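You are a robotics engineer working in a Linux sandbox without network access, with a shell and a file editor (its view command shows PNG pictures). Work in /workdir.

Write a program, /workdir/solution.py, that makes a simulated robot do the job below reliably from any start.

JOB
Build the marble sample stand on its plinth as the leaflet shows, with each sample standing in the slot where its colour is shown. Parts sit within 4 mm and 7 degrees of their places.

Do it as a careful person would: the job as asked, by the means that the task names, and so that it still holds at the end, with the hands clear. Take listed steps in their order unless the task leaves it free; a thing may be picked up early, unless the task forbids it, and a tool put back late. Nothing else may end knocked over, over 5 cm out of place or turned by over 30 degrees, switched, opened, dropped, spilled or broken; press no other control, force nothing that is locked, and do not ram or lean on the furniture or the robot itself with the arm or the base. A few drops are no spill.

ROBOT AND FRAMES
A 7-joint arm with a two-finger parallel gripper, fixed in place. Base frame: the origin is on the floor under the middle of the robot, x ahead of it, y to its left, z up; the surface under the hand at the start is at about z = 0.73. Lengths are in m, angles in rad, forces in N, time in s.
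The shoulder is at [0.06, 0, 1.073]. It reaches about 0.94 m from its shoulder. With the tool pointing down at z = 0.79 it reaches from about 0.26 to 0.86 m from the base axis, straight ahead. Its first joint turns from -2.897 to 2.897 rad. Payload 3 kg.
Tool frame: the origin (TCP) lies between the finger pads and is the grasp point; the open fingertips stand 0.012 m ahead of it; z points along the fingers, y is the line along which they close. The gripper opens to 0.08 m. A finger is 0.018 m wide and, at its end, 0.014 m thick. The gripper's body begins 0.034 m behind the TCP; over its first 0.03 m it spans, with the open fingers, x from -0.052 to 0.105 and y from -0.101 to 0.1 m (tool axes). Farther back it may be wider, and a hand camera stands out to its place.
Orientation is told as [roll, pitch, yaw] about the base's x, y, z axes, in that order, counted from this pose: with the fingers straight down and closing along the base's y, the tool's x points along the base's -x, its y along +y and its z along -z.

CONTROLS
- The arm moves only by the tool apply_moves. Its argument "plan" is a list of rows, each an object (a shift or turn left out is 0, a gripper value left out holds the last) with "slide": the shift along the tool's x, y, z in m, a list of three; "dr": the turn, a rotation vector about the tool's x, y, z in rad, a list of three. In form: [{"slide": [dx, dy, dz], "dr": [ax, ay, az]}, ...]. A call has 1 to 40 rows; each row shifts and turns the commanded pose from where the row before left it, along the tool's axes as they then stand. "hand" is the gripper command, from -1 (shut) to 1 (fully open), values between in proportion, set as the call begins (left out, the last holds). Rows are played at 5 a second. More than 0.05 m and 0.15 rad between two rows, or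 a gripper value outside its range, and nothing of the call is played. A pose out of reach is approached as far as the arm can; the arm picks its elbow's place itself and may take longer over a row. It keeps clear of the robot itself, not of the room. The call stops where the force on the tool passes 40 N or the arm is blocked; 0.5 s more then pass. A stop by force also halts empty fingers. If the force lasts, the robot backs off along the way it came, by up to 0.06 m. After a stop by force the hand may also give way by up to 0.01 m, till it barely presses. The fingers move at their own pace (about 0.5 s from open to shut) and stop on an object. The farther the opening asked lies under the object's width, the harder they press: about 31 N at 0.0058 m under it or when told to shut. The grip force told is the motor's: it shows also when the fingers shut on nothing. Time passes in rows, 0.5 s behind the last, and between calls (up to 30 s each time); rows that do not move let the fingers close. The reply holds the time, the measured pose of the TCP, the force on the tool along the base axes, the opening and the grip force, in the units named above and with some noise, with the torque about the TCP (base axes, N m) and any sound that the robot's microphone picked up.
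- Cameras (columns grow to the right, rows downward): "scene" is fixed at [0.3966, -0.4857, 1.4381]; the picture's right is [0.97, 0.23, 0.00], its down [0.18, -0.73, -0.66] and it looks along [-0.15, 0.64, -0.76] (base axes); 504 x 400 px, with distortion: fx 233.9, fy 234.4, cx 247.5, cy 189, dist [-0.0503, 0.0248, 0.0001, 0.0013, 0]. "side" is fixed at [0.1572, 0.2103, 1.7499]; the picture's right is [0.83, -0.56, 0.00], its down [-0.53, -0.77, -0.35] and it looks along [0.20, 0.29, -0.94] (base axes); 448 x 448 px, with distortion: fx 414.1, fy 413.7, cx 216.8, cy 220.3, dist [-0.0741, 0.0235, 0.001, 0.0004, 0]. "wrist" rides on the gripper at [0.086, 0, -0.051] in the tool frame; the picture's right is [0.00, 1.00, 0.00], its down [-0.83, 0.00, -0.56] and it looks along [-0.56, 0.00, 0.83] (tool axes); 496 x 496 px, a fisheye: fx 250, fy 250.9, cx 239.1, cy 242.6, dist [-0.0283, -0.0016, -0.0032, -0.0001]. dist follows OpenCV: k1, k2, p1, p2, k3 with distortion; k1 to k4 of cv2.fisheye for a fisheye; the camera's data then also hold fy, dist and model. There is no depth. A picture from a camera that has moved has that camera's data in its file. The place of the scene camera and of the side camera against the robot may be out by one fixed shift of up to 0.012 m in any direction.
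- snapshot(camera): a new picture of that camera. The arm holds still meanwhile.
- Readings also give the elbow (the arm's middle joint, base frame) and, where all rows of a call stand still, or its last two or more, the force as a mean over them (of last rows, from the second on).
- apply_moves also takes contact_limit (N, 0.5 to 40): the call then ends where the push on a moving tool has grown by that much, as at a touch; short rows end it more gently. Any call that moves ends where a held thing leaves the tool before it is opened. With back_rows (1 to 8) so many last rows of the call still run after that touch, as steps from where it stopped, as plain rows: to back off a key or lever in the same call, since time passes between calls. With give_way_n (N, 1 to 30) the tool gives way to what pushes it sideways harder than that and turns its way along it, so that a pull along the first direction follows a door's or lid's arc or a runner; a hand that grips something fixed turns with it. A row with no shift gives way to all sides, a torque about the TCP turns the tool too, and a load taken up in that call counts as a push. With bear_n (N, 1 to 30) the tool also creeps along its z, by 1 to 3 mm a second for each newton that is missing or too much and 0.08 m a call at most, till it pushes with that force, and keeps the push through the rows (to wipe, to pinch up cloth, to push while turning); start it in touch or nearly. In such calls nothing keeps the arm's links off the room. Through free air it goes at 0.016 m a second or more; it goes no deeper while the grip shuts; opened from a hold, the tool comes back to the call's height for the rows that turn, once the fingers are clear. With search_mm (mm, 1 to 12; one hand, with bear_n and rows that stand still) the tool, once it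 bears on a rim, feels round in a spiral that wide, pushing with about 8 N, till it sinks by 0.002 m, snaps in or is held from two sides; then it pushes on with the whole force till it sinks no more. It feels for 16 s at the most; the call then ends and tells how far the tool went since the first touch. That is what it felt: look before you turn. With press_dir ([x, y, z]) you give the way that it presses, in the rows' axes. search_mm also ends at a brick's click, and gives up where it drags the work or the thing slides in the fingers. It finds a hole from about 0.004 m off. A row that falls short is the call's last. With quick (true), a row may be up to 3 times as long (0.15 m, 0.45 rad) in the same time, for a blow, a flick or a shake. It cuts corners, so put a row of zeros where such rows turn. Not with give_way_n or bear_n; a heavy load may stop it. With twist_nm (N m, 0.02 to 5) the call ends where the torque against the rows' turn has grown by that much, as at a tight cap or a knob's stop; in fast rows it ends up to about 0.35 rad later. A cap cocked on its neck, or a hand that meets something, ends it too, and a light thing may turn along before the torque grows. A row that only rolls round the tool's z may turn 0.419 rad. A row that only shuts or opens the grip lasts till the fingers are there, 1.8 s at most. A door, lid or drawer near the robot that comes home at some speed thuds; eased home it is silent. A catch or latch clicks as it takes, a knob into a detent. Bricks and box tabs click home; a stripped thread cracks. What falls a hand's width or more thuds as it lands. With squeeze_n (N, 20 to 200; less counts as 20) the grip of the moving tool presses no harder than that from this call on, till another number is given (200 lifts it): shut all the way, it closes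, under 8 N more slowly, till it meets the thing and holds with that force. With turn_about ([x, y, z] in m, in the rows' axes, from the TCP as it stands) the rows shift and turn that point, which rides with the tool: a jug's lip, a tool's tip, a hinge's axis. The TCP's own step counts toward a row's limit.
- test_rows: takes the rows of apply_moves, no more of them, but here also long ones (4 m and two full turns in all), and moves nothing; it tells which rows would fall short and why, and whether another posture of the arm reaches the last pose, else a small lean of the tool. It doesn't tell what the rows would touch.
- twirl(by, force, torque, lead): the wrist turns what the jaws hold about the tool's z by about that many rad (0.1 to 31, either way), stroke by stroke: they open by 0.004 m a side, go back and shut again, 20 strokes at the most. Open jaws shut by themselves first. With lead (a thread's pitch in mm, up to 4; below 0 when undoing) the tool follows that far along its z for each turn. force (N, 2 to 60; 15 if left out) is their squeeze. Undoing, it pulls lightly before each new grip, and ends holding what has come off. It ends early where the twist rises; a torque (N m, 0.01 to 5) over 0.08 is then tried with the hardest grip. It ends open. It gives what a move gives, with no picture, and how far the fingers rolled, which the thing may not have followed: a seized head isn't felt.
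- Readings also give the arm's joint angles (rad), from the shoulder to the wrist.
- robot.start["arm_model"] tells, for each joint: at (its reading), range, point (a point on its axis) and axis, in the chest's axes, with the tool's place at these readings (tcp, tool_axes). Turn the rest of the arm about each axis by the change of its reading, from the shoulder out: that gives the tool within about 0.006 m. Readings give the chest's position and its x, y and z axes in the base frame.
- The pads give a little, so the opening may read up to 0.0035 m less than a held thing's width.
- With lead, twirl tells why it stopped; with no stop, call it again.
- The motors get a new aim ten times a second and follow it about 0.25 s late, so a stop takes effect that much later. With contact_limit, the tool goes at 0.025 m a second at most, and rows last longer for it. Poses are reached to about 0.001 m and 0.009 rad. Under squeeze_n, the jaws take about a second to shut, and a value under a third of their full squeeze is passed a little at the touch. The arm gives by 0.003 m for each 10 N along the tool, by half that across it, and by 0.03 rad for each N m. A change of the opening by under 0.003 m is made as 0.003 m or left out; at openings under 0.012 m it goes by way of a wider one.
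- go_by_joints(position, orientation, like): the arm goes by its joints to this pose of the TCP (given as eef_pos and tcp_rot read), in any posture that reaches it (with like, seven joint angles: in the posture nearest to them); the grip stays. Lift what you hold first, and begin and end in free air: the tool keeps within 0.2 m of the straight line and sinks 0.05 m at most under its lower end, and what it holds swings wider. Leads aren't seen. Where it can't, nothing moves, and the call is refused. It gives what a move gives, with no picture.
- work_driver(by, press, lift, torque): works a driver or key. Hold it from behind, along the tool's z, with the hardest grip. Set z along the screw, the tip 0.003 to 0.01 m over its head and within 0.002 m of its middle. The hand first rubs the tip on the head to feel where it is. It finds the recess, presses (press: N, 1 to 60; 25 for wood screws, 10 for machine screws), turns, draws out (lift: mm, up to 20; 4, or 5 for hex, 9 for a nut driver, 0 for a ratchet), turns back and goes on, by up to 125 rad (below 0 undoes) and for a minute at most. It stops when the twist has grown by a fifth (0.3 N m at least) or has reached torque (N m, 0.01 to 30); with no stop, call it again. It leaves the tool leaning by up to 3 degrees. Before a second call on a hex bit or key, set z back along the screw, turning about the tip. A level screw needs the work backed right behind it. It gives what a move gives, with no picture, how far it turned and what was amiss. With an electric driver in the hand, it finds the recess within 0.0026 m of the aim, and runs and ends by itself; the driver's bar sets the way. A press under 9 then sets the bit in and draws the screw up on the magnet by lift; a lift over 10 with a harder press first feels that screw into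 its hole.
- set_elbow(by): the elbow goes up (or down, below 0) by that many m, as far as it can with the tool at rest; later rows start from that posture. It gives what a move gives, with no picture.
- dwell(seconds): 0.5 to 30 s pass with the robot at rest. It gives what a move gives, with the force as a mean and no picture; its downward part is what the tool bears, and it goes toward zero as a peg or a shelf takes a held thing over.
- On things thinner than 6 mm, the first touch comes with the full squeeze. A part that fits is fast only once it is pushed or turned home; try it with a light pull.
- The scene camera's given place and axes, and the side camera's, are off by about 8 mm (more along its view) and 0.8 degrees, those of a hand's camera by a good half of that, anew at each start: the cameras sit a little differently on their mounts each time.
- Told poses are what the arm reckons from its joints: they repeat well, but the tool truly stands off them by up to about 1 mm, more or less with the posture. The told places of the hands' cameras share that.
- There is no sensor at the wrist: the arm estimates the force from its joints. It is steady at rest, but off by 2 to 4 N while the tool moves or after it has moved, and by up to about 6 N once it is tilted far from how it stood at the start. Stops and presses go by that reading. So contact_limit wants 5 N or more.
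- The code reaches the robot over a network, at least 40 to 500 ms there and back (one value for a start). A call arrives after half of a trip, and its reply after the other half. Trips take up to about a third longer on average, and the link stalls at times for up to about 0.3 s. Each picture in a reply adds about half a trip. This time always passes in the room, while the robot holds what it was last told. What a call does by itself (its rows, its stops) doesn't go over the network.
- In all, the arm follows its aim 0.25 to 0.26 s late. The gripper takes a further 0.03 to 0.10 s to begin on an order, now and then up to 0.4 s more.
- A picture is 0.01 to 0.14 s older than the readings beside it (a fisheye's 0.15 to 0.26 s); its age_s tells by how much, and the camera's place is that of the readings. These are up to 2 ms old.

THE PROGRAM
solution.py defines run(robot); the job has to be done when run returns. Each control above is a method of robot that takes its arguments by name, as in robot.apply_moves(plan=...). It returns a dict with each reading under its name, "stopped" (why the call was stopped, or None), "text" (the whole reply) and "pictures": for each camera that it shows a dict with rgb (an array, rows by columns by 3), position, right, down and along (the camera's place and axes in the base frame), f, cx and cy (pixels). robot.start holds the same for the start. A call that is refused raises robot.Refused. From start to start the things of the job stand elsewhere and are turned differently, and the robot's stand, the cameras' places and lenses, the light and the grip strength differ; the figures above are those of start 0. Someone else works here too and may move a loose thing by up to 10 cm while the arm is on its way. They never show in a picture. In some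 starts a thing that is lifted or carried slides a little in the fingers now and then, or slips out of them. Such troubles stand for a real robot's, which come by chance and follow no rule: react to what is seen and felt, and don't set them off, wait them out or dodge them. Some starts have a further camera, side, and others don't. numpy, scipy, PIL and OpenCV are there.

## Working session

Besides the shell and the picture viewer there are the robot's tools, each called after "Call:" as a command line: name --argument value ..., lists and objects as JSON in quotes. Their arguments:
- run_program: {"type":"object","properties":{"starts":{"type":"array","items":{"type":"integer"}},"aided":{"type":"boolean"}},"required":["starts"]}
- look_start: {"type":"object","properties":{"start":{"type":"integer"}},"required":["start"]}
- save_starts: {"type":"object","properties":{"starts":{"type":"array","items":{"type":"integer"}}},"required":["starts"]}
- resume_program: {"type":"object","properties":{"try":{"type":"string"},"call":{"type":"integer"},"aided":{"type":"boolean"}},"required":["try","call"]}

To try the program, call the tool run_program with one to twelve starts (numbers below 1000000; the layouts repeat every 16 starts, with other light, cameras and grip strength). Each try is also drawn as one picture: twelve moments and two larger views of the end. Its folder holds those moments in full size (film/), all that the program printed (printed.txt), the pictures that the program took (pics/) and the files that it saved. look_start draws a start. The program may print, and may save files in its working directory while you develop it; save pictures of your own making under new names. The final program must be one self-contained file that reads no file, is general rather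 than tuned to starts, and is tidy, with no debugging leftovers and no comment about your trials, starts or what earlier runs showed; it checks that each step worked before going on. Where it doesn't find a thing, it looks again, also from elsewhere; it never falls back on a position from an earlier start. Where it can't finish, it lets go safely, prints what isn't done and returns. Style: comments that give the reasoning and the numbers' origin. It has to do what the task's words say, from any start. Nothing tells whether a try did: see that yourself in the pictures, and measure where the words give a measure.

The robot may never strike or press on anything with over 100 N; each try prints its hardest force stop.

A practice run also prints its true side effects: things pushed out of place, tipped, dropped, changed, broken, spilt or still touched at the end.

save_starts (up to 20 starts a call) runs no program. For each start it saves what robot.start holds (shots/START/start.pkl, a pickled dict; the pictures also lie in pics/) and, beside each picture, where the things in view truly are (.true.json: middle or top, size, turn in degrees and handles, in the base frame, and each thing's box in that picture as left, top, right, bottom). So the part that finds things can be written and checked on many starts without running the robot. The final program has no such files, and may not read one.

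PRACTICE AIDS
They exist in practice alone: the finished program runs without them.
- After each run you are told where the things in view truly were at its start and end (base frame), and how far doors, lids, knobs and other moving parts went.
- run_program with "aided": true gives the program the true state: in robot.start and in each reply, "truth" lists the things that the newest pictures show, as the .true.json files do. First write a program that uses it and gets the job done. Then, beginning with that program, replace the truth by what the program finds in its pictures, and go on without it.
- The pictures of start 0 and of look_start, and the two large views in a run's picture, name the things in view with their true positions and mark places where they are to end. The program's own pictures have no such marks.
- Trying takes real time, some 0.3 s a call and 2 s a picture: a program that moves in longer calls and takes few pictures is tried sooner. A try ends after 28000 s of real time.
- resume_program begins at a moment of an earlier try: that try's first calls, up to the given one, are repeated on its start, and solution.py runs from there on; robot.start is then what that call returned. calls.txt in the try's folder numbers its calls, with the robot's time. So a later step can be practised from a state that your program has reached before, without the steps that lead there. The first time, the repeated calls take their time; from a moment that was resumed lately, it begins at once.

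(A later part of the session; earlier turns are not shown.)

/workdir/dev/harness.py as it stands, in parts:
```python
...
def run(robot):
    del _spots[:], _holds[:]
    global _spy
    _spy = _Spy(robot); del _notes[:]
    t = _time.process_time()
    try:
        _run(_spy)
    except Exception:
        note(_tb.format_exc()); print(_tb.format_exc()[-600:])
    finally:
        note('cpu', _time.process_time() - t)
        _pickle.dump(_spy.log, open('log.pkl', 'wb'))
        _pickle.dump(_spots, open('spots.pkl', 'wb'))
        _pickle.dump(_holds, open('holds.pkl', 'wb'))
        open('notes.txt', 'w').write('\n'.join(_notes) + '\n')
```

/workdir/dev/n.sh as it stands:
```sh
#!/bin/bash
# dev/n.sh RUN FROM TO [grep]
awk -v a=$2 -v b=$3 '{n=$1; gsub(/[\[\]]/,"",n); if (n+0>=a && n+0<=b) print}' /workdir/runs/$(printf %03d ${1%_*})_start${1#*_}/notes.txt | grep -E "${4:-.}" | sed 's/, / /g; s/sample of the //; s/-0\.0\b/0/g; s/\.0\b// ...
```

Call:
run_program --starts '[144,145,146,147,148,149,150,151]' --aided true

```text
start 144: the program ran to its end; ended at 271 s after 170 calls; force stops 0; side effects: none; picture: runs/023_start144/film.png
truly, at the start (base frame, m): stepped cheek middle [0.668, 0.485, 0.823], turned -49.0 degrees; stepped cheek middle [0.712, 0.436, 0.823], turned -49.0 degrees; slotted rail middle [0.465, 0.214, 0.742], turned -176.0 degrees; slotted rail middle [0.603, 0.313, 0.742], turned -61.0 degrees; header sign middle [0.233, 0.802, 0.759], turned -54.0 degrees; black marble sample middle [0.141, 0.734, 0.761], turned -54.0 degrees; yellow marble sample middle [0.234, 0.701, 0.761], turned -54.0 degrees; green marble sample middle [0.136, 0.833, 0.761], turned -54.0 degrees; red marble sample middle [0.185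, 0.767, 0.761], turned -54.0 degrees; white marble sample middle [0.145, 0.635, 0.761], turned -54.0 degrees; blue marble sample middle [0.096, 0.701, 0.761], turned -54.0 degrees; brown marble sample middle [0.189, 0.668, 0.761], turned -54.0 degrees; pink marble sample middle [0.048, 0.767, 0.761], turned -54.0 degrees; grey marble sample middle [0.092, 0.8, 0.761], turned -54.0 degrees; stand plinth middle [0.423, 0.564, 0.741], turned -45.0 degrees; sample holder middle [0.165, 0.752, 0.739], turned -54.0 degrees
truly, at the end (base frame, m): stepped cheek middle [0.363, 0.652, 0.823], turned -45.0 degrees; stepped cheek middle [0.51, 0.505, 0.823], turned -45.0 degrees; slotted rail middle [0.415, 0.556, 0.782], turned -45.0 degrees; slotted rail middle [0.447, 0.589, 0.824], turned -45.0 degrees; header sign middle [0.47, 0.611, 0.903], turned -45.0 degrees; black marble sample middle [0.141, 0.734, 0.761], turned -54.0 degrees; yellow marble sample middle [0.234, 0.701, 0.761], turned -54.0 degrees; green marble sample middle [0.136, 0.833, 0.761], turned -54.0 degrees; red marble sample middle [0.185, 0.767, 0.761], turned -54.0 degrees; white marble sample middle [0.145, 0.635, 0.761], turned -54.0 degrees; blue marble sample middle [0.096, 0.701, 0.761], turned -54.0 degrees; brown marble sample middle [0.189, 0.668, 0.761], turned -54.0 degrees; pink marble sample middle [0.048, 0.767, 0.761], turned -54.0 degrees; grey marble sample middle [0.092, 0.8, 0.761], turned -54.0 degrees; stand plinth middle [0.423, 0.564, 0.741], turned -45.0 degrees; cheek holder middle [0.69, 0.46, 0.742], turned -49.0 degrees
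The header: the arm was stopped on its way (dev drop: the held thing left the tool).
dev: done

start 145: the program ran to its end; ended at 269 s after 165 calls; force stops 0; side effects: none; picture: runs/023_start145/film.png
truly, at the start (base frame, m): stepped cheek middle [0.727, -0.338, 0.823], turned -104.0 degrees; stepped cheek middle [0.711, -0.402, 0.823], turned -104.0 degrees; slotted rail middle [0.421, -0.282, 0.742], turned 169.0 degrees; slotted rail middle [0.605, -0.364, 0.742], turned -91.0 degrees; header sign middle [0.626, 0.186, 0.759], turned -97.0 degrees; black marble sample middle [0.511, 0.201, 0.761], turned -97.0 degrees; yellow marble sample middle [0.556, 0.113, 0.761], turned -97.0 degrees; green marble sample middle [0.576, 0.275, 0.761], turned -97.0 degrees; red marble sample middle [0.566, 0.194, 0.761], turned -97.0 degrees; white marble sample middle [0.447, 0.126, 0.761], turned -97.0 degrees; blue marble sample middle [0.457, 0.208, 0.761], turned -97.0 degrees; brown marble sample middle [0.501, 0.119, 0.761], turned -97.0 degrees; pink marble sample middle [0.467, 0.289, 0.761], turned -97.0 degrees; grey marble sample middle [0.522, 0.282, 0.761], turned -97.0 degrees; sample holder middle [0.541, 0.197, 0.739], turned -97.0 degrees; white marble tile middle [0.532, 0.417, 0.737], turned -94.0 degrees
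truly, at the end (base frame, m): stepped cheek middle [0.668, 0.004, 0.823], turned -90.0 degrees; stepped cheek middle [0.667, -0.204, 0.823], turned -90.0 degrees; slotted rail middle [0.635, -0.1, 0.782], turned -90.0 degrees; slotted rail middle [0.681, -0.1, 0.824], turned -90.0 degrees; header sign middle [0.714, -0.1, 0.903], turned -90.0 degrees; black marble sample middle [0.511, 0.201, 0.761], turned -97.0 degrees; yellow marble sample middle [0.556, 0.113, 0.761], turned -97.0 degrees; green marble sample middle [0.576, 0.275, 0.761], turned -97.0 degrees; red marble sample middle [0.566, 0.194, 0.761], turned -97.0 degrees; white marble sample middle [0.447, 0.126, 0.761], turned -97.0 degrees; blue marble sample middle [0.457, 0.208, 0.761], turned -97.0 degrees; brown marble sample middle [0.501, 0.119, 0.761], turned -97.0 degrees; pink marble sample middle [0.467, 0.289, 0.761], turned -97.0 degrees; grey marble sample middle [0.522, 0.282, 0.761], turned -97.0 degrees; stand plinth middle [0.648, -0.1, 0.741], turned -90.0 degrees; leaflet middle [0.893, 0.117, 0.863], turned -100.0 degrees
The header: the arm was stopped on its way (dev drop: the held thing left the tool).
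dev: done

start 146: the program ran to its end; ended at 281 s after 176 calls; force stops 0; side effects: none; picture: runs/023_start146/film.png
truly, at the start (base frame, m): stepped cheek middle [0.857, -0.198, 0.823], turned -117.0 degrees; stepped cheek middle [0.827, -0.257, 0.823], turned -117.0 degrees; slotted rail middle [0.417, -0.071, 0.742], turned 59.0 degrees; slotted rail middle [0.659, -0.316, 0.742], turned -121.0 degrees; header sign middle [0.754, 0.243, 0.759], turned -95.0 degrees; black marble sample middle [0.64, 0.253, 0.761], turned -95.0 degrees; yellow marble sample middle [0.688, 0.166, 0.761], turned -95.0 degrees; green marble sample middle [0.701, 0.33, 0.761], turned -95.0 degrees; red marble sample middle [0.695, 0.248, 0.761], turned -95.0 degrees; white marble sample middle [0.578, 0.175, 0.761], turned -95.0 degrees; blue marble sample middle [0.585, 0.257, 0.761], turned -95.0 degrees; brown marble sample middle [0.633, 0.171, 0.761], turned -95.0 degrees; pink marble sample middle [0.592, 0.339, 0.761], turned -95.0 degrees; grey marble sample middle [0.647, 0.334, 0.761], turned -95.0 degrees; stand plinth middle [0.648, -0.05, 0.741], turned -90.0 degrees
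truly, at the end (base frame, m): stepped cheek middle [0.668, 0.055, 0.823], turned -90.0 degrees; stepped cheek middle [0.668, -0.153, 0.823], turned -90.0 degrees; slotted rail middle [0.636, -0.049, 0.782], turned 90.0 degrees; slotted rail middle [0.681, -0.049, 0.824], turned -90.0 degrees; header sign middle [0.714, -0.05, 0.903], turned -90.0 degrees; black marble sample middle [0.64, 0.253, 0.761], turned -95.0 degrees; yellow marble sample middle [0.688, 0.166, 0.761], turned -95.0 degrees; green marble sample middle [0.701, 0.33, 0.761], turned -95.0 degrees; red marble sample middle [0.695, 0.248, 0.761], turned -95.0 degrees; white marble sample middle [0.578, 0.175, 0.761], turned -95.0 degrees; blue marble sample middle [0.585, 0.257, 0.761], turned -95.0 degrees; brown marble sample middle [0.633, 0.171, 0.761], turned -95.0 degrees; pink marble sample middle [0.592, 0.339, 0.761], turned -95.0 degrees; grey marble sample middle [0.647, 0.334, 0.761], turned -95.0 degrees; stand plinth middle [0.648, -0.05, 0.741], turned -90.0 degrees; cheek holder middle [0.842, -0.227, 0.742], turned -117.0 degrees
The header: the arm was stopped on its way (dev drop: the held thing left the tool).
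dev: done

start 147: the program ran to its end; ended at 527 s after 228 calls; force stops 0; side effects: none; picture: runs/023_start147/film.png
truly, at the start (base frame, m): stepped cheek middle [0.762, 0.419, 0.823], turned -52.0 degrees; stepped cheek middle [0.803, 0.368, 0.823], turned -52.0 degrees; slotted rail middle [0.513, 0.164, 0.742], turned 134.0 degrees; slotted rail middle [0.709, 0.221, 0.742], turned -59.0 degrees; header sign middle [0.404, 0.745, 0.759], turned -48.0 degrees; black marble sample middle [0.319, 0.667, 0.761], turned -48.0 degrees; yellow marble sample middle [0.415, 0.644, 0.761], turned -48.0 degrees; green marble sample middle [0.305, 0.765, 0.761], turned -48.0 degrees; red marble sample middle [0.36, 0.704, 0.761], turned -48.0 degrees; white marble sample middle [0.334, 0.57, 0.761], turned -48.0 degrees; blue marble sample middle [0.279, 0.63, 0.761], turned -48.0 degrees; brown marble sample middle [0.375, 0.607, 0.761], turned -48.0 degrees; pink marble sample middle [0.223, 0.691, 0.761], turned -48.0 degrees; grey marble sample middle [0.264, 0.728, 0.761], turned -48.0 degrees
truly, at the end (base frame, m): stepped cheek middle [0.469, 0.545, 0.823], turned -45.0 degrees; stepped cheek middle [0.616, 0.399, 0.823], turned -45.0 degrees; slotted rail middle [0.52, 0.45, 0.782], turned 135.0 degrees; slotted rail middle [0.553, 0.482, 0.824], turned -45.0 degrees; header sign middle [0.426, 0.765, 0.744], turned -48.0 degrees; black marble sample middle [0.319, 0.667, 0.761], turned -48.0 degrees; yellow marble sample middle [0.415, 0.644, 0.761], turned -48.0 degrees; green marble sample middle [0.305, 0.765, 0.761], turned -48.0 degrees; red marble sample middle [0.36, 0.704, 0.761], turned -48.0 degrees;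 white marble sample middle [0.334, 0.57, 0.761], turned -48.0 degrees; blue marble sample middle [0.279, 0.63, 0.761], turned -48.0 degrees; brown marble sample middle [0.375, 0.607, 0.761], turned -48.0 degrees; pink marble sample middle [0.223, 0.691, 0.761], turned -48.0 degrees; grey marble sample middle [0.264, 0.728, 0.761], turned -48.0 degrees; stand plinth middle [0.529, 0.458, 0.741], turned -45.0 degrees; sample holder middle [0.342, 0.688, 0.739], turned -48.0 degrees
The front rail: the arm was stopped on its way (stopped in row 9: the held thing left the tool; the commanded pose is now the measured one).
The header: the arm was stopped on its way (dev drop: the held thing left the tool).
The header: there is no room to grip it.
The header: it can't be found.
Stopped, since the header could not be put in. Not in place: header, left sample of the front row, right sample of the front row, centre sample of the front row, left sample of the middle row, right sample of the middle row, centre sample of the middle row, left sample of the back row, right sample of the back row, centre sample of the back row.

start 148: the program ran to its end; ended at 262 s after 164 calls; force stops 0; side effects: none; picture: runs/023_start148/film.png
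truly, at the start (base frame, m): stepped cheek middle [0.761, -0.191, 0.823], turned -94.0 degrees; stepped cheek middle [0.756, -0.257, 0.823], turned -94.0 degrees; slotted rail middle [0.513, -0.161, 0.742], turned 2.0 degrees; slotted rail middle [0.512, -0.35, 0.742], turned 1.0 degrees; header sign middle [0.744, 0.29, 0.759], turned -104.0 degrees; black marble sample middle [0.633, 0.317, 0.761], turned -104.0 degrees; yellow marble sample middle [0.666, 0.224, 0.761], turned -104.0 degrees; green marble sample middle [0.706, 0.384, 0.761], turned -104.0 degrees; red marble sample middle [0.686, 0.304, 0.761], turned -104.0 degrees; white marble sample middle [0.56, 0.251, 0.761], turned -104.0 degrees; blue marble sample middle [0.579, 0.331, 0.761], turned -104.0 degrees; brown marble sample middle [0.613, 0.238, 0.761], turned -104.0 degrees; pink marble sample middle [0.599, 0.41, 0.761], turned -104.0 degrees; grey marble sample middle [0.653, 0.397, 0.761], turned -104.0 degrees; cheek holder middle [0.759, -0.224, 0.742], turned -94.0 degrees
truly, at the end (base frame, m): stepped cheek middle [0.668, 0.104, 0.823], turned -90.0 degrees; stepped cheek middle [0.668, -0.104, 0.823], turned -90.0 degrees; slotted rail middle [0.682, 0.0, 0.824], turned 90.0 degrees; slotted rail middle [0.636, 0.0, 0.782], turned 90.0 degrees; header sign middle [0.714, 0.0, 0.903], turned -90.0 degrees; black marble sample middle [0.633, 0.317, 0.761], turned -104.0 degrees; yellow marble sample middle [0.666, 0.224, 0.761], turned -104.0 degrees; green marble sample middle [0.706, 0.384, 0.761], turned -104.0 degrees; red marble sample middle [0.686, 0.304, 0.761], turned -104.0 degrees; white marble sample middle [0.56, 0.251, 0.761], turned -104.0 degrees; blue marble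 sample middle [0.579, 0.331, 0.761], turned -104.0 degrees; brown marble sample middle [0.613, 0.238, 0.761], turned -104.0 degrees; pink marble sample middle [0.599, 0.41, 0.761], turned -104.0 degrees; grey marble sample middle [0.653, 0.397, 0.761], turned -104.0 degrees; stand plinth middle [0.648, 0.0, 0.741], turned -90.0 degrees; cheek holder middle [0.759, -0.224, 0.742], turned -94.0 degrees
The header: the arm was stopped on its way (dev drop: the held thing left the tool).
dev: done

start 149: the program ran to its end; ended at 311 s after 158 calls; force stops 0; side effects: none; picture: runs/023_start149/film.png
truly, at the start (base frame, m): stepped cheek middle [0.744, -0.223, 0.823], turned -77.0 degrees; stepped cheek middle [0.758, -0.287, 0.823], turned -77.0 degrees; slotted rail middle [0.563, -0.319, 0.742], turned -63.0 degrees; slotted rail middle [0.369, -0.05, 0.742], turned 73.0 degrees; header sign middle [0.647, 0.289, 0.759], turned -97.0 degrees; black marble sample middle [0.533, 0.303, 0.761], turned -97.0 degrees; yellow marble sample middle [0.578, 0.215, 0.761], turned -97.0 degrees; green marble sample middle [0.598, 0.377, 0.761], turned -97.0 degrees; red marble sample middle [0.588, 0.296, 0.761], turned -97.0 degrees; white marble sample middle [0.468, 0.228, 0.761], turned -97.0 degrees; blue marble sample middle [0.478, 0.309, 0.761], turned -97.0 degrees; brown marble sample middle [0.523, 0.221, 0.761], turned -97.0 degrees; pink marble sample middle [0.488, 0.391, 0.761], turned -97.0 degrees; grey marble sample middle [0.543, 0.384, 0.761], turned -97.0 degrees; stand plinth middle [0.648, 0.0, 0.741], turned -90.0 degrees; sample holder middle [0.563, 0.299, 0.739], turned -97.0 degrees
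truly, at the end (base frame, m): stepped cheek middle [0.668, 0.104, 0.823], turned -90.0 degrees; stepped cheek middle [0.668, -0.104, 0.823], turned -90.0 degrees; slotted rail middle [0.682, 0.0, 0.824], turned 90.0 degrees; slotted rail middle [0.636, 0.001, 0.782], turned 90.0 degrees; header sign middle [0.715, 0.0, 0.903], turned -90.0 degrees; black marble sample middle [0.533, 0.303, 0.761], turned -97.0 degrees; yellow marble sample middle [0.578, 0.215, 0.761], turned -97.0 degrees; green marble sample middle [0.598, 0.377, 0.761], turned -97.0 degrees; red marble sample middle [0.588, 0.296, 0.761], turned -97.0 degrees; white marble sample middle [0.468, 0.228, 0.761], turned -97.0 degrees; blue marble sample middle [0.478, 0.309, 0.761], turned -97.0 degrees; brown marble sample middle [0.523, 0.221, 0.761], turned -97.0 degrees; pink marble sample middle [0.488, 0.391, 0.761], turned -97.0 degrees; grey marble sample middle [0.543, 0.384, 0.761], turned -97.0 degrees; stand plinth middle [0.648, 0.0, 0.741], turned -90.0 degrees; cheek holder middle [0.751, -0.255, 0.742], turned -77.0 degrees
The header: the arm was stopped on its way (dev drop: the held thing left the tool).
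dev: done

start 150: the program ran to its end; ended at 536 s after 214 calls; force stops 0; side effects: none; picture: runs/023_start150/film.png
truly, at the start (base frame, m): stepped cheek middle [0.695, 0.362, 0.823], turned -53.0 degrees; stepped cheek middle [0.735, 0.31, 0.823], turned -53.0 degrees; slotted rail middle [0.527, 0.16, 0.742], turned 62.0 degrees; slotted rail middle [0.788, 0.259, 0.742], turned 45.0 degrees; header sign middle [0.37, 0.74, 0.759], turned -48.0 degrees; black marble sample middle [0.285, 0.662, 0.761], turned -48.0 degrees; yellow marble sample middle [0.381, 0.638, 0.761], turned -48.0 degrees; green marble sample middle [0.271, 0.76, 0.761], turned -48.0 degrees; red marble sample middle [0.326, 0.699, 0.761], turned -48.0 degrees; white marble sample middle [0.299, 0.565, 0.761], turned -48.0 degrees; blue marble sample middle [0.244, 0.625, 0.761], turned -48.0 degrees; brown marble sample middle [0.34, 0.602, 0.761], turned -48.0 degrees; pink marble sample middle [0.189, 0.686, 0.761], turned -48.0 degrees; grey marble sample middle [0.23, 0.723, 0.761], turned -48.0 degrees; stand plinth middle [0.529, 0.458, 0.741], turned -45.0 degrees; sample holder middle [0.307, 0.682, 0.739], turned -48.0 degrees
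truly, at the end (base frame, m): stepped cheek middle [0.47, 0.546, 0.823], turned -45.0 degrees; stepped cheek middle [0.617, 0.399, 0.823], turned -45.0 degrees; slotted rail middle [0.521, 0.45, 0.782], turned 135.0 degrees; slotted rail middle [0.554, 0.482, 0.824], turned 135.0 degrees; header sign middle [0.391, 0.758, 0.747], turned -46.0 degrees; black marble sample middle [0.285, 0.662, 0.761], turned -48.0 degrees; yellow marble sample middle [0.381, 0.638, 0.761], turned -48.0 degrees; green marble sample middle [0.271, 0.76, 0.761], turned -48.0 degrees; red marble sample middle [0.326, 0.699, 0.761], turned -48.0 degrees; white marble sample middle [0.299, 0.565, 0.761], turned -48.0 degrees; blue marble sample middle [0.244, 0.625, 0.761], turned -48.0 degrees; brown marble sample middle [0.34, 0.602, 0.761], turned -48.0 degrees; pink marble sample middle [0.189, 0.686, 0.761], turned -48.0 degrees; grey marble sample middle [0.23, 0.723, 0.761], turned -48.0 degrees; stand plinth middle [0.529, 0.458, 0.741], turned -45.0 degrees; sample holder middle [0.307, 0.682, 0.739], turned -48.0 degrees
The header: the arm was stopped on its way (dev drop: the held thing left the tool).
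The header: it can't be found.
The header: it can't be found.
Stopped, since the header could not be put in. Not in place: header, left sample of the front row, right sample of the front row, centre sample of the front row, left sample of the middle row, right sample of the middle row, centre sample of the middle row, left sample of the back row, right sample of the back row, centre sample of the back row.

start 151: the program ran to its end; ended at 285 s after 168 calls; force stops 0; side effects: none; picture: runs/023_start151/film.png
truly, at the start (base frame, m): stepped cheek middle [0.733, 0.453, 0.823], turned -49.0 degrees; stepped cheek middle [0.777, 0.403, 0.823], turned -49.0 degrees; slotted rail middle [0.495, 0.212, 0.742], turned -18.0 degrees; slotted rail middle [0.69, 0.274, 0.742], turned -57.0 degrees; header sign middle [0.265, 0.714, 0.759], turned -41.0 degrees; black marble sample middle [0.189, 0.627, 0.761], turned -41.0 degrees; yellow marble sample middle [0.287, 0.614, 0.761], turned -41.0 degrees; green marble sample middle [0.164, 0.723, 0.761], turned -41.0 degrees; red marble sample middle [0.225, 0.669, 0.761], turned -41.0 degrees; white marble sample middle [0.214, 0.532, 0.761], turned -41.0 degrees; blue marble sample middle [0.153, 0.586, 0.761], turned -41.0 degrees; brown marble sample middle [0.25, 0.573, 0.761], turned -41.0 degrees; pink marble sample middle [0.091, 0.641, 0.761], turned -41.0 degrees; grey marble sample middle [0.128, 0.682, 0.761], turned -41.0 degrees
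truly, at the end (base frame, m): stepped cheek middle [0.434, 0.581, 0.823], turned -45.0 degrees; stepped cheek middle [0.581, 0.434, 0.823], turned -45.0 degrees; slotted rail middle [0.517, 0.517, 0.824], turned -45.0 degrees; slotted rail middle [0.485, 0.485, 0.782], turned -45.0 degrees; header sign middle [0.54, 0.54, 0.903], turned -45.0 degrees; black marble sample middle [0.189, 0.627, 0.761], turned -41.0 degrees; yellow marble sample middle [0.287, 0.614, 0.761], turned -41.0 degrees; green marble sample middle [0.164, 0.723, 0.761], turned -41.0 degrees; red marble sample middle [0.225, 0.669, 0.761], turned -41.0 degrees; white marble sample middle [0.214, 0.532, 0.761], turned -41.0 degrees; blue marble sample middle [0.153, 0.586, 0.761], turned -41.0 degrees; brown marble sample middle [0.25, 0.573, 0.761], turned -41.0 degrees; pink marble sample middle [0.091, 0.641, 0.761], turned -41.0 degrees; grey marble sample middle [0.127, 0.682, 0.761], turned -41.0 degrees; stand plinth middle [0.494, 0.494, 0.741], turned -45.0 degrees; cheek holder middle [0.755, 0.428, 0.742], turned -49.0 degrees
The header: the arm was stopped on its way (dev drop: the held thing left the tool).
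dev: done
```

```bash
cd /workdir && grep -H "DROP\|TROUBLE\|found" runs/023*/notes.txt | sed 's/runs.//; s/notes.txt//' | cut -c1-170; grep -H "DROP" runs/023*/notes.txt | wc -l
```

```text
023_start144/:[135] DROP header carry 24.46 6 [263.64, 774.03, 931.14, 2.62, -1.09, -52.84]
023_start144/:[137] TROUBLE header the arm was stopped on its way (dev drop: the held thing left the tool) dev drop: the held thing left the tool 0.0
023_start144/:[144] found header 0.32 0.77 None [266.0, 771.88, 748.0, 0.25, -0.2, -52.31] [265.88, 771.82, 771.0]
023_start145/:[129] DROP header lift 38.82 3 [624.81, 184.46, 775.02, -0.2, -0.02, -97.03]
023_start145/:[131] TROUBLE header the arm was stopped on its way (dev drop: the held thing left the tool) dev drop: the held thing left the tool 0.0
023_start145/:[138] found header 0.45 0.85 rack [625.45, 184.75, 737.23, -0.15, -0.05, -97.28] [625.48, 184.8, 760.23]
023_start146/:[137] DROP header lift 22.73 8 [754.45, 242.59, 761.05, 0.16, 0.19, -94.83]
023_start146/:[139] TROUBLE header the arm was stopped on its way (dev drop: the held thing left the tool) dev drop: the held thing left the tool 0.0
023_start146/:[146] found header 0.3 0.8 rack [753.99, 242.18, 737.8, -0.03, 0.15, -94.76] [754.04, 242.15, 760.8]
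023_start147/:[73] TROUBLE front rail the arm was stopped on its way (stopped in row 9: the held thing left the tool; the commanded pose is now the measured one) stopped 
023_start147/:[80] found front rail 0.59 0.75 None [513.19, 303.64, 729.29, -166.36, 60.43, -1.67] [512.76, 303.13, 741.27]
023_start147/:[101] found front rail 0.45 0.7 None [406.28, 354.48, 850.44, -101.41, 41.16, 101.23] [414.87, 346.11, 850.45]
023_start147/:[122] found front rail 0.47 0.7 None [415.95, 344.18, 754.16, 0.53, -0.45, -44.92] [416.08, 344.25, 742.16]
023_start147/:[188] DROP header lift 27.42 8 [401.73, 744.66, 764.92, 5.52, -1.99, -47.62]
023_start147/:[190] TROUBLE header the arm was stopped on its way (dev drop: the held thing left the tool) dev drop: the held thing left the tool 0.0
023_start147/:[200] found header 0.27 0.5 None [411.54, 753.35, 756.45, -121.64, 53.55, -24.06] [424.28, 765.21, 741.41]
023_start147/:[200] TROUBLE header there is no room to grip it  80.0
023_start147/:[220] found header 0.27 0.6 None [411.53, 752.54, 757.18, -119.59, 52.59, -25.35] [424.8, 764.73, 742.88]
023_start147/:[228] TROUBLE header it can't be found  80.0
023_start148/:[129] DROP header lift 27.35 7 [745.34, 289.87, 765.11, 0.15, 0.11, -104.39]
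023_start148/:[131] TROUBLE header the arm was stopped on its way (dev drop: the held thing left the tool) dev drop: the held thing left the tool 0.0
023_start148/:[138] found header 0.3 0.81 rack [744.84, 289.13, 737.36, -0.04, 0.01, -103.96] [744.86, 289.13, 760.36]
023_start149/:[125] DROP header lift 26.83 6 [646.66, 288.45, 763.14, -0.17, 0.02, -97.21]
023_start149/:[127] TROUBLE header the arm was stopped on its way (dev drop: the held thing left the tool) dev drop: the held thing left the tool 0.0
023_start149/:[134] found header 0.37 0.82 rack [647.19, 288.5, 736.64, -0.18, 0.0, -97.09] [647.24, 288.54, 759.64]
023_start150/:[137] DROP header carry 44.85 3 [367.92, 736.81, 894.25, 2.82, -0.9, -47.83]
023_start150/:[139] TROUBLE header the arm was stopped on its way (dev drop: the held thing left the tool) dev drop: the held thing left the tool 0.0
023_start150/:[158] found header 0.36 0.61 None [408.3, 710.35, 772.91, 33.72, -26.54, -46.41] [394.73, 703.29, 790.09]
023_start150/:[166] found header 0.36 0.72 None [394.02, 758.84, 741.77, 35.88, -18.26, -45.13] [382.81, 749.59, 759.6]
023_start150/:[174] TROUBLE header it can't be found  80.0
023_start150/:[182] found header 0.26 0.65 None [373.97, 714.72, 796.44, -130.65, 61.13, -30.18] [386.8, 722.11, 778.85]
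023_start150/:[190] found header 0.26 0.63 None [369.94, 743.2, 774.16, -129.32, 52.75, -11.53] [378.58, 755.55, 756.78]
023_start150/:[204] found header 0.35 0.69 None [393.43, 740.1, 753.93, 34.26, -16.22, -45.72] [383.01, 731.05, 772.33]
023_start150/:[214] TROUBLE header it can't be found  80.0
023_start151/:[131] DROP header carry 36.86 3 [265.44, 713.77, 896.05, -0.13, -0.23, -41.26]
023_start151/:[133] TROUBLE header the arm was stopped on its way (dev drop: the held thing left the tool) dev drop: the held thing left the tool 0.0
023_start151/:[140] found header 0.43 0.81 rack [265.72, 714.32, 737.31, -0.07, -0.12, -41.45] [265.68, 714.37, 760.31]
8
```

View /workdir/runs/023_start147/film.png

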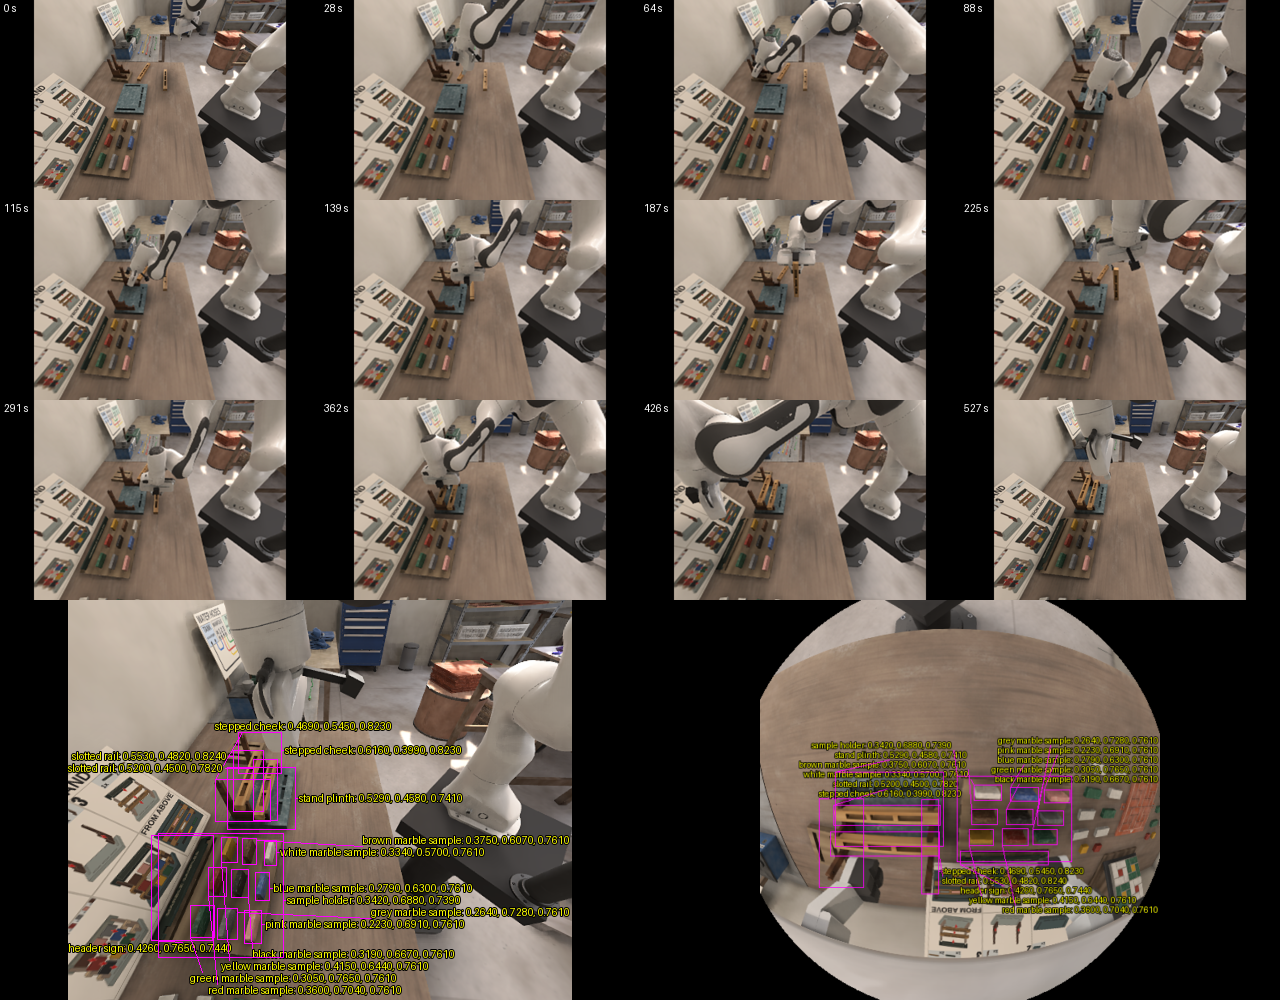

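```bash
cd /workdir && W=200 dev/n.sh 22_122 0 999 'DROP|TROUBLE|found' | tail -12; ls runs/022_start122/pics | tail -3; ls runs/022_start122/film
```

```text
[309] found left back row 0.37 0.68 rack [317.8 481.78 737.75 0.14 0.06 -39.89] [317.8 481.71 762.75]
[340] DROP right back row carry 47.62 9 [392.85 503.11 887.75 0.24 -0.06 -42.31]
[342] TROUBLE right back row the arm was stopped on its way (dev drop: the held thing left the tool) dev drop: the held thing left the tool 0
[349] found right back row 0.51 0.64 None [421.01 476.93 743.24 -10.6 -30.09 -41.64] [411.21 485.38 764.62]
[402] found right middle row 0.54 0.71 None [414.81 450.16 736.09 78.87 -50.77 -53.38] [391.8 440.38 736.39]
[402] TROUBLE right middle row there is no room to grip it  79.9
[408] found right middle row 0.57 0.76 None [414.7 450.06 735.97 78.6 -50.97 -53.27] [391.68 440.33 736.32]
[408] TROUBLE right middle row there is no room to grip it  79.9
[418] found right middle row 0.52 0.69 None [414.73 450.22 736.07 78.67 -50.49 -53.56] [391.73 440.43 736.52]
[418] TROUBLE right middle row there is no room to grip it  79.9
[424] found right middle row 0.51 0.68 None [414.79 449.95 736.47 78.65 -51.61 -52.81] [391.74 440.26 736.62]
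[424] TROUBLE right middle row there is no room to grip it  79.9
476_wrist.png
478_wrist.json
478_wrist.png
00_0s.png
01_30s.png
02_81s.png
03_107s.png
04_153s.png
05_191s.png
06_265s.png
07_333s.png
08_460s.png
09_569s.png
10_747s.png
11_822s.png
```

View /workdir/runs/022_start122/film.png

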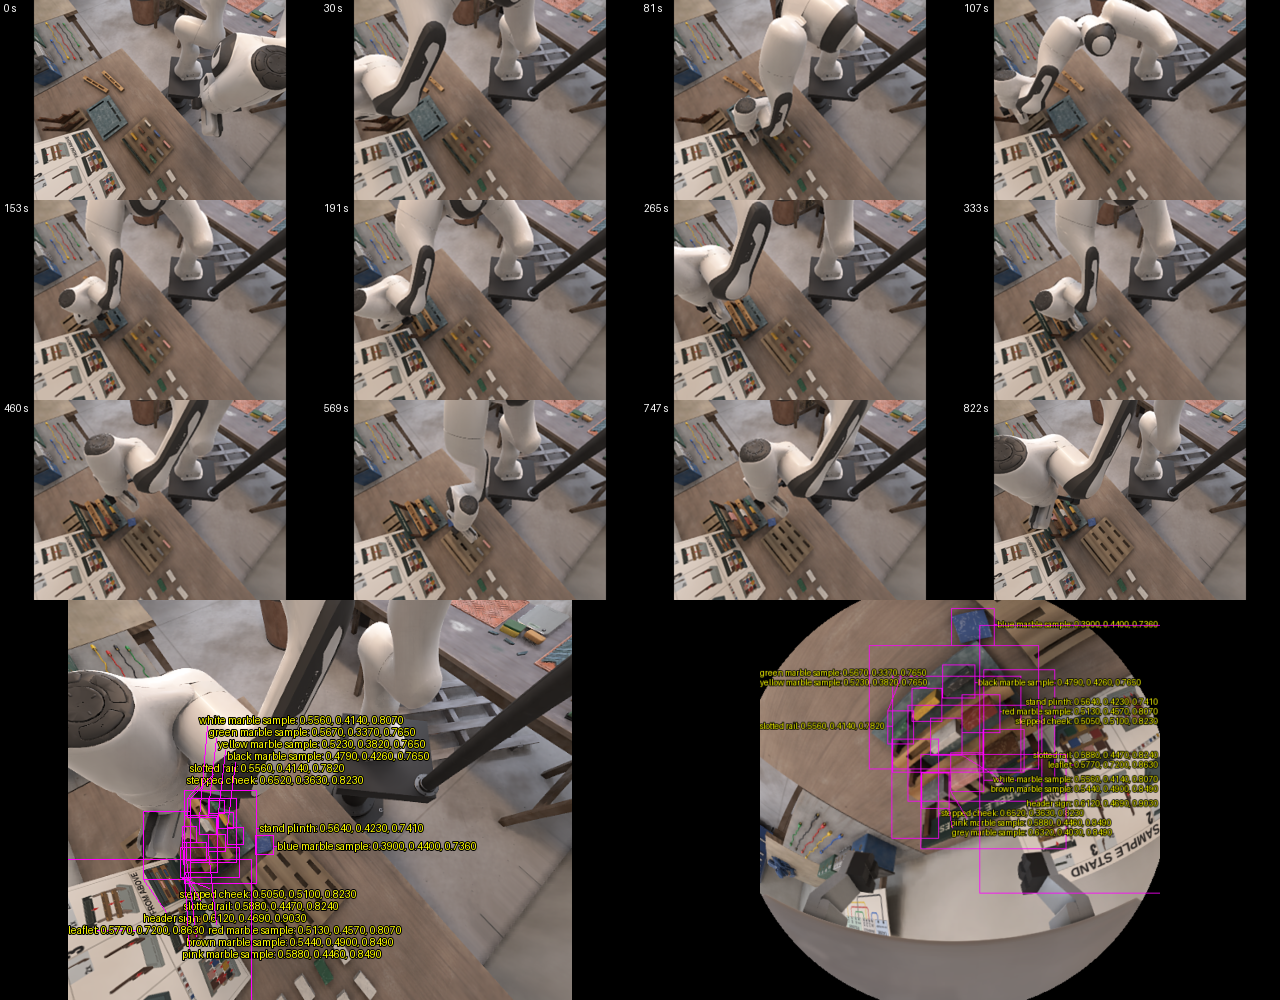

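```bash
cd /workdir && ls pics | head -40; ls runs/023_start144/pics | head -12
```

```text
t.png
000_scene.json
000_scene.png
000_side.json
000_side.png
000_wrist.json
000_wrist.png
002_wrist.json
002_wrist.png
005_wrist.json
005_wrist.png
007_wrist.json
007_wrist.png
```

```bash
cd /workdir && python - <<'E'
import cv2,glob,numpy as np
fs=sorted(glob.glob('runs/023_start144/pics/*_wrist.png'))[1:3]
im=np.hstack([cv2.imread(f)[:300] for f in fs]);cv2.imwrite('pics/t.png',cv2.resize(im,None,fx=1.6,fy=1.6,interpolation=cv2.INTER_CUBIC))
E
```

```text
(no output)
```

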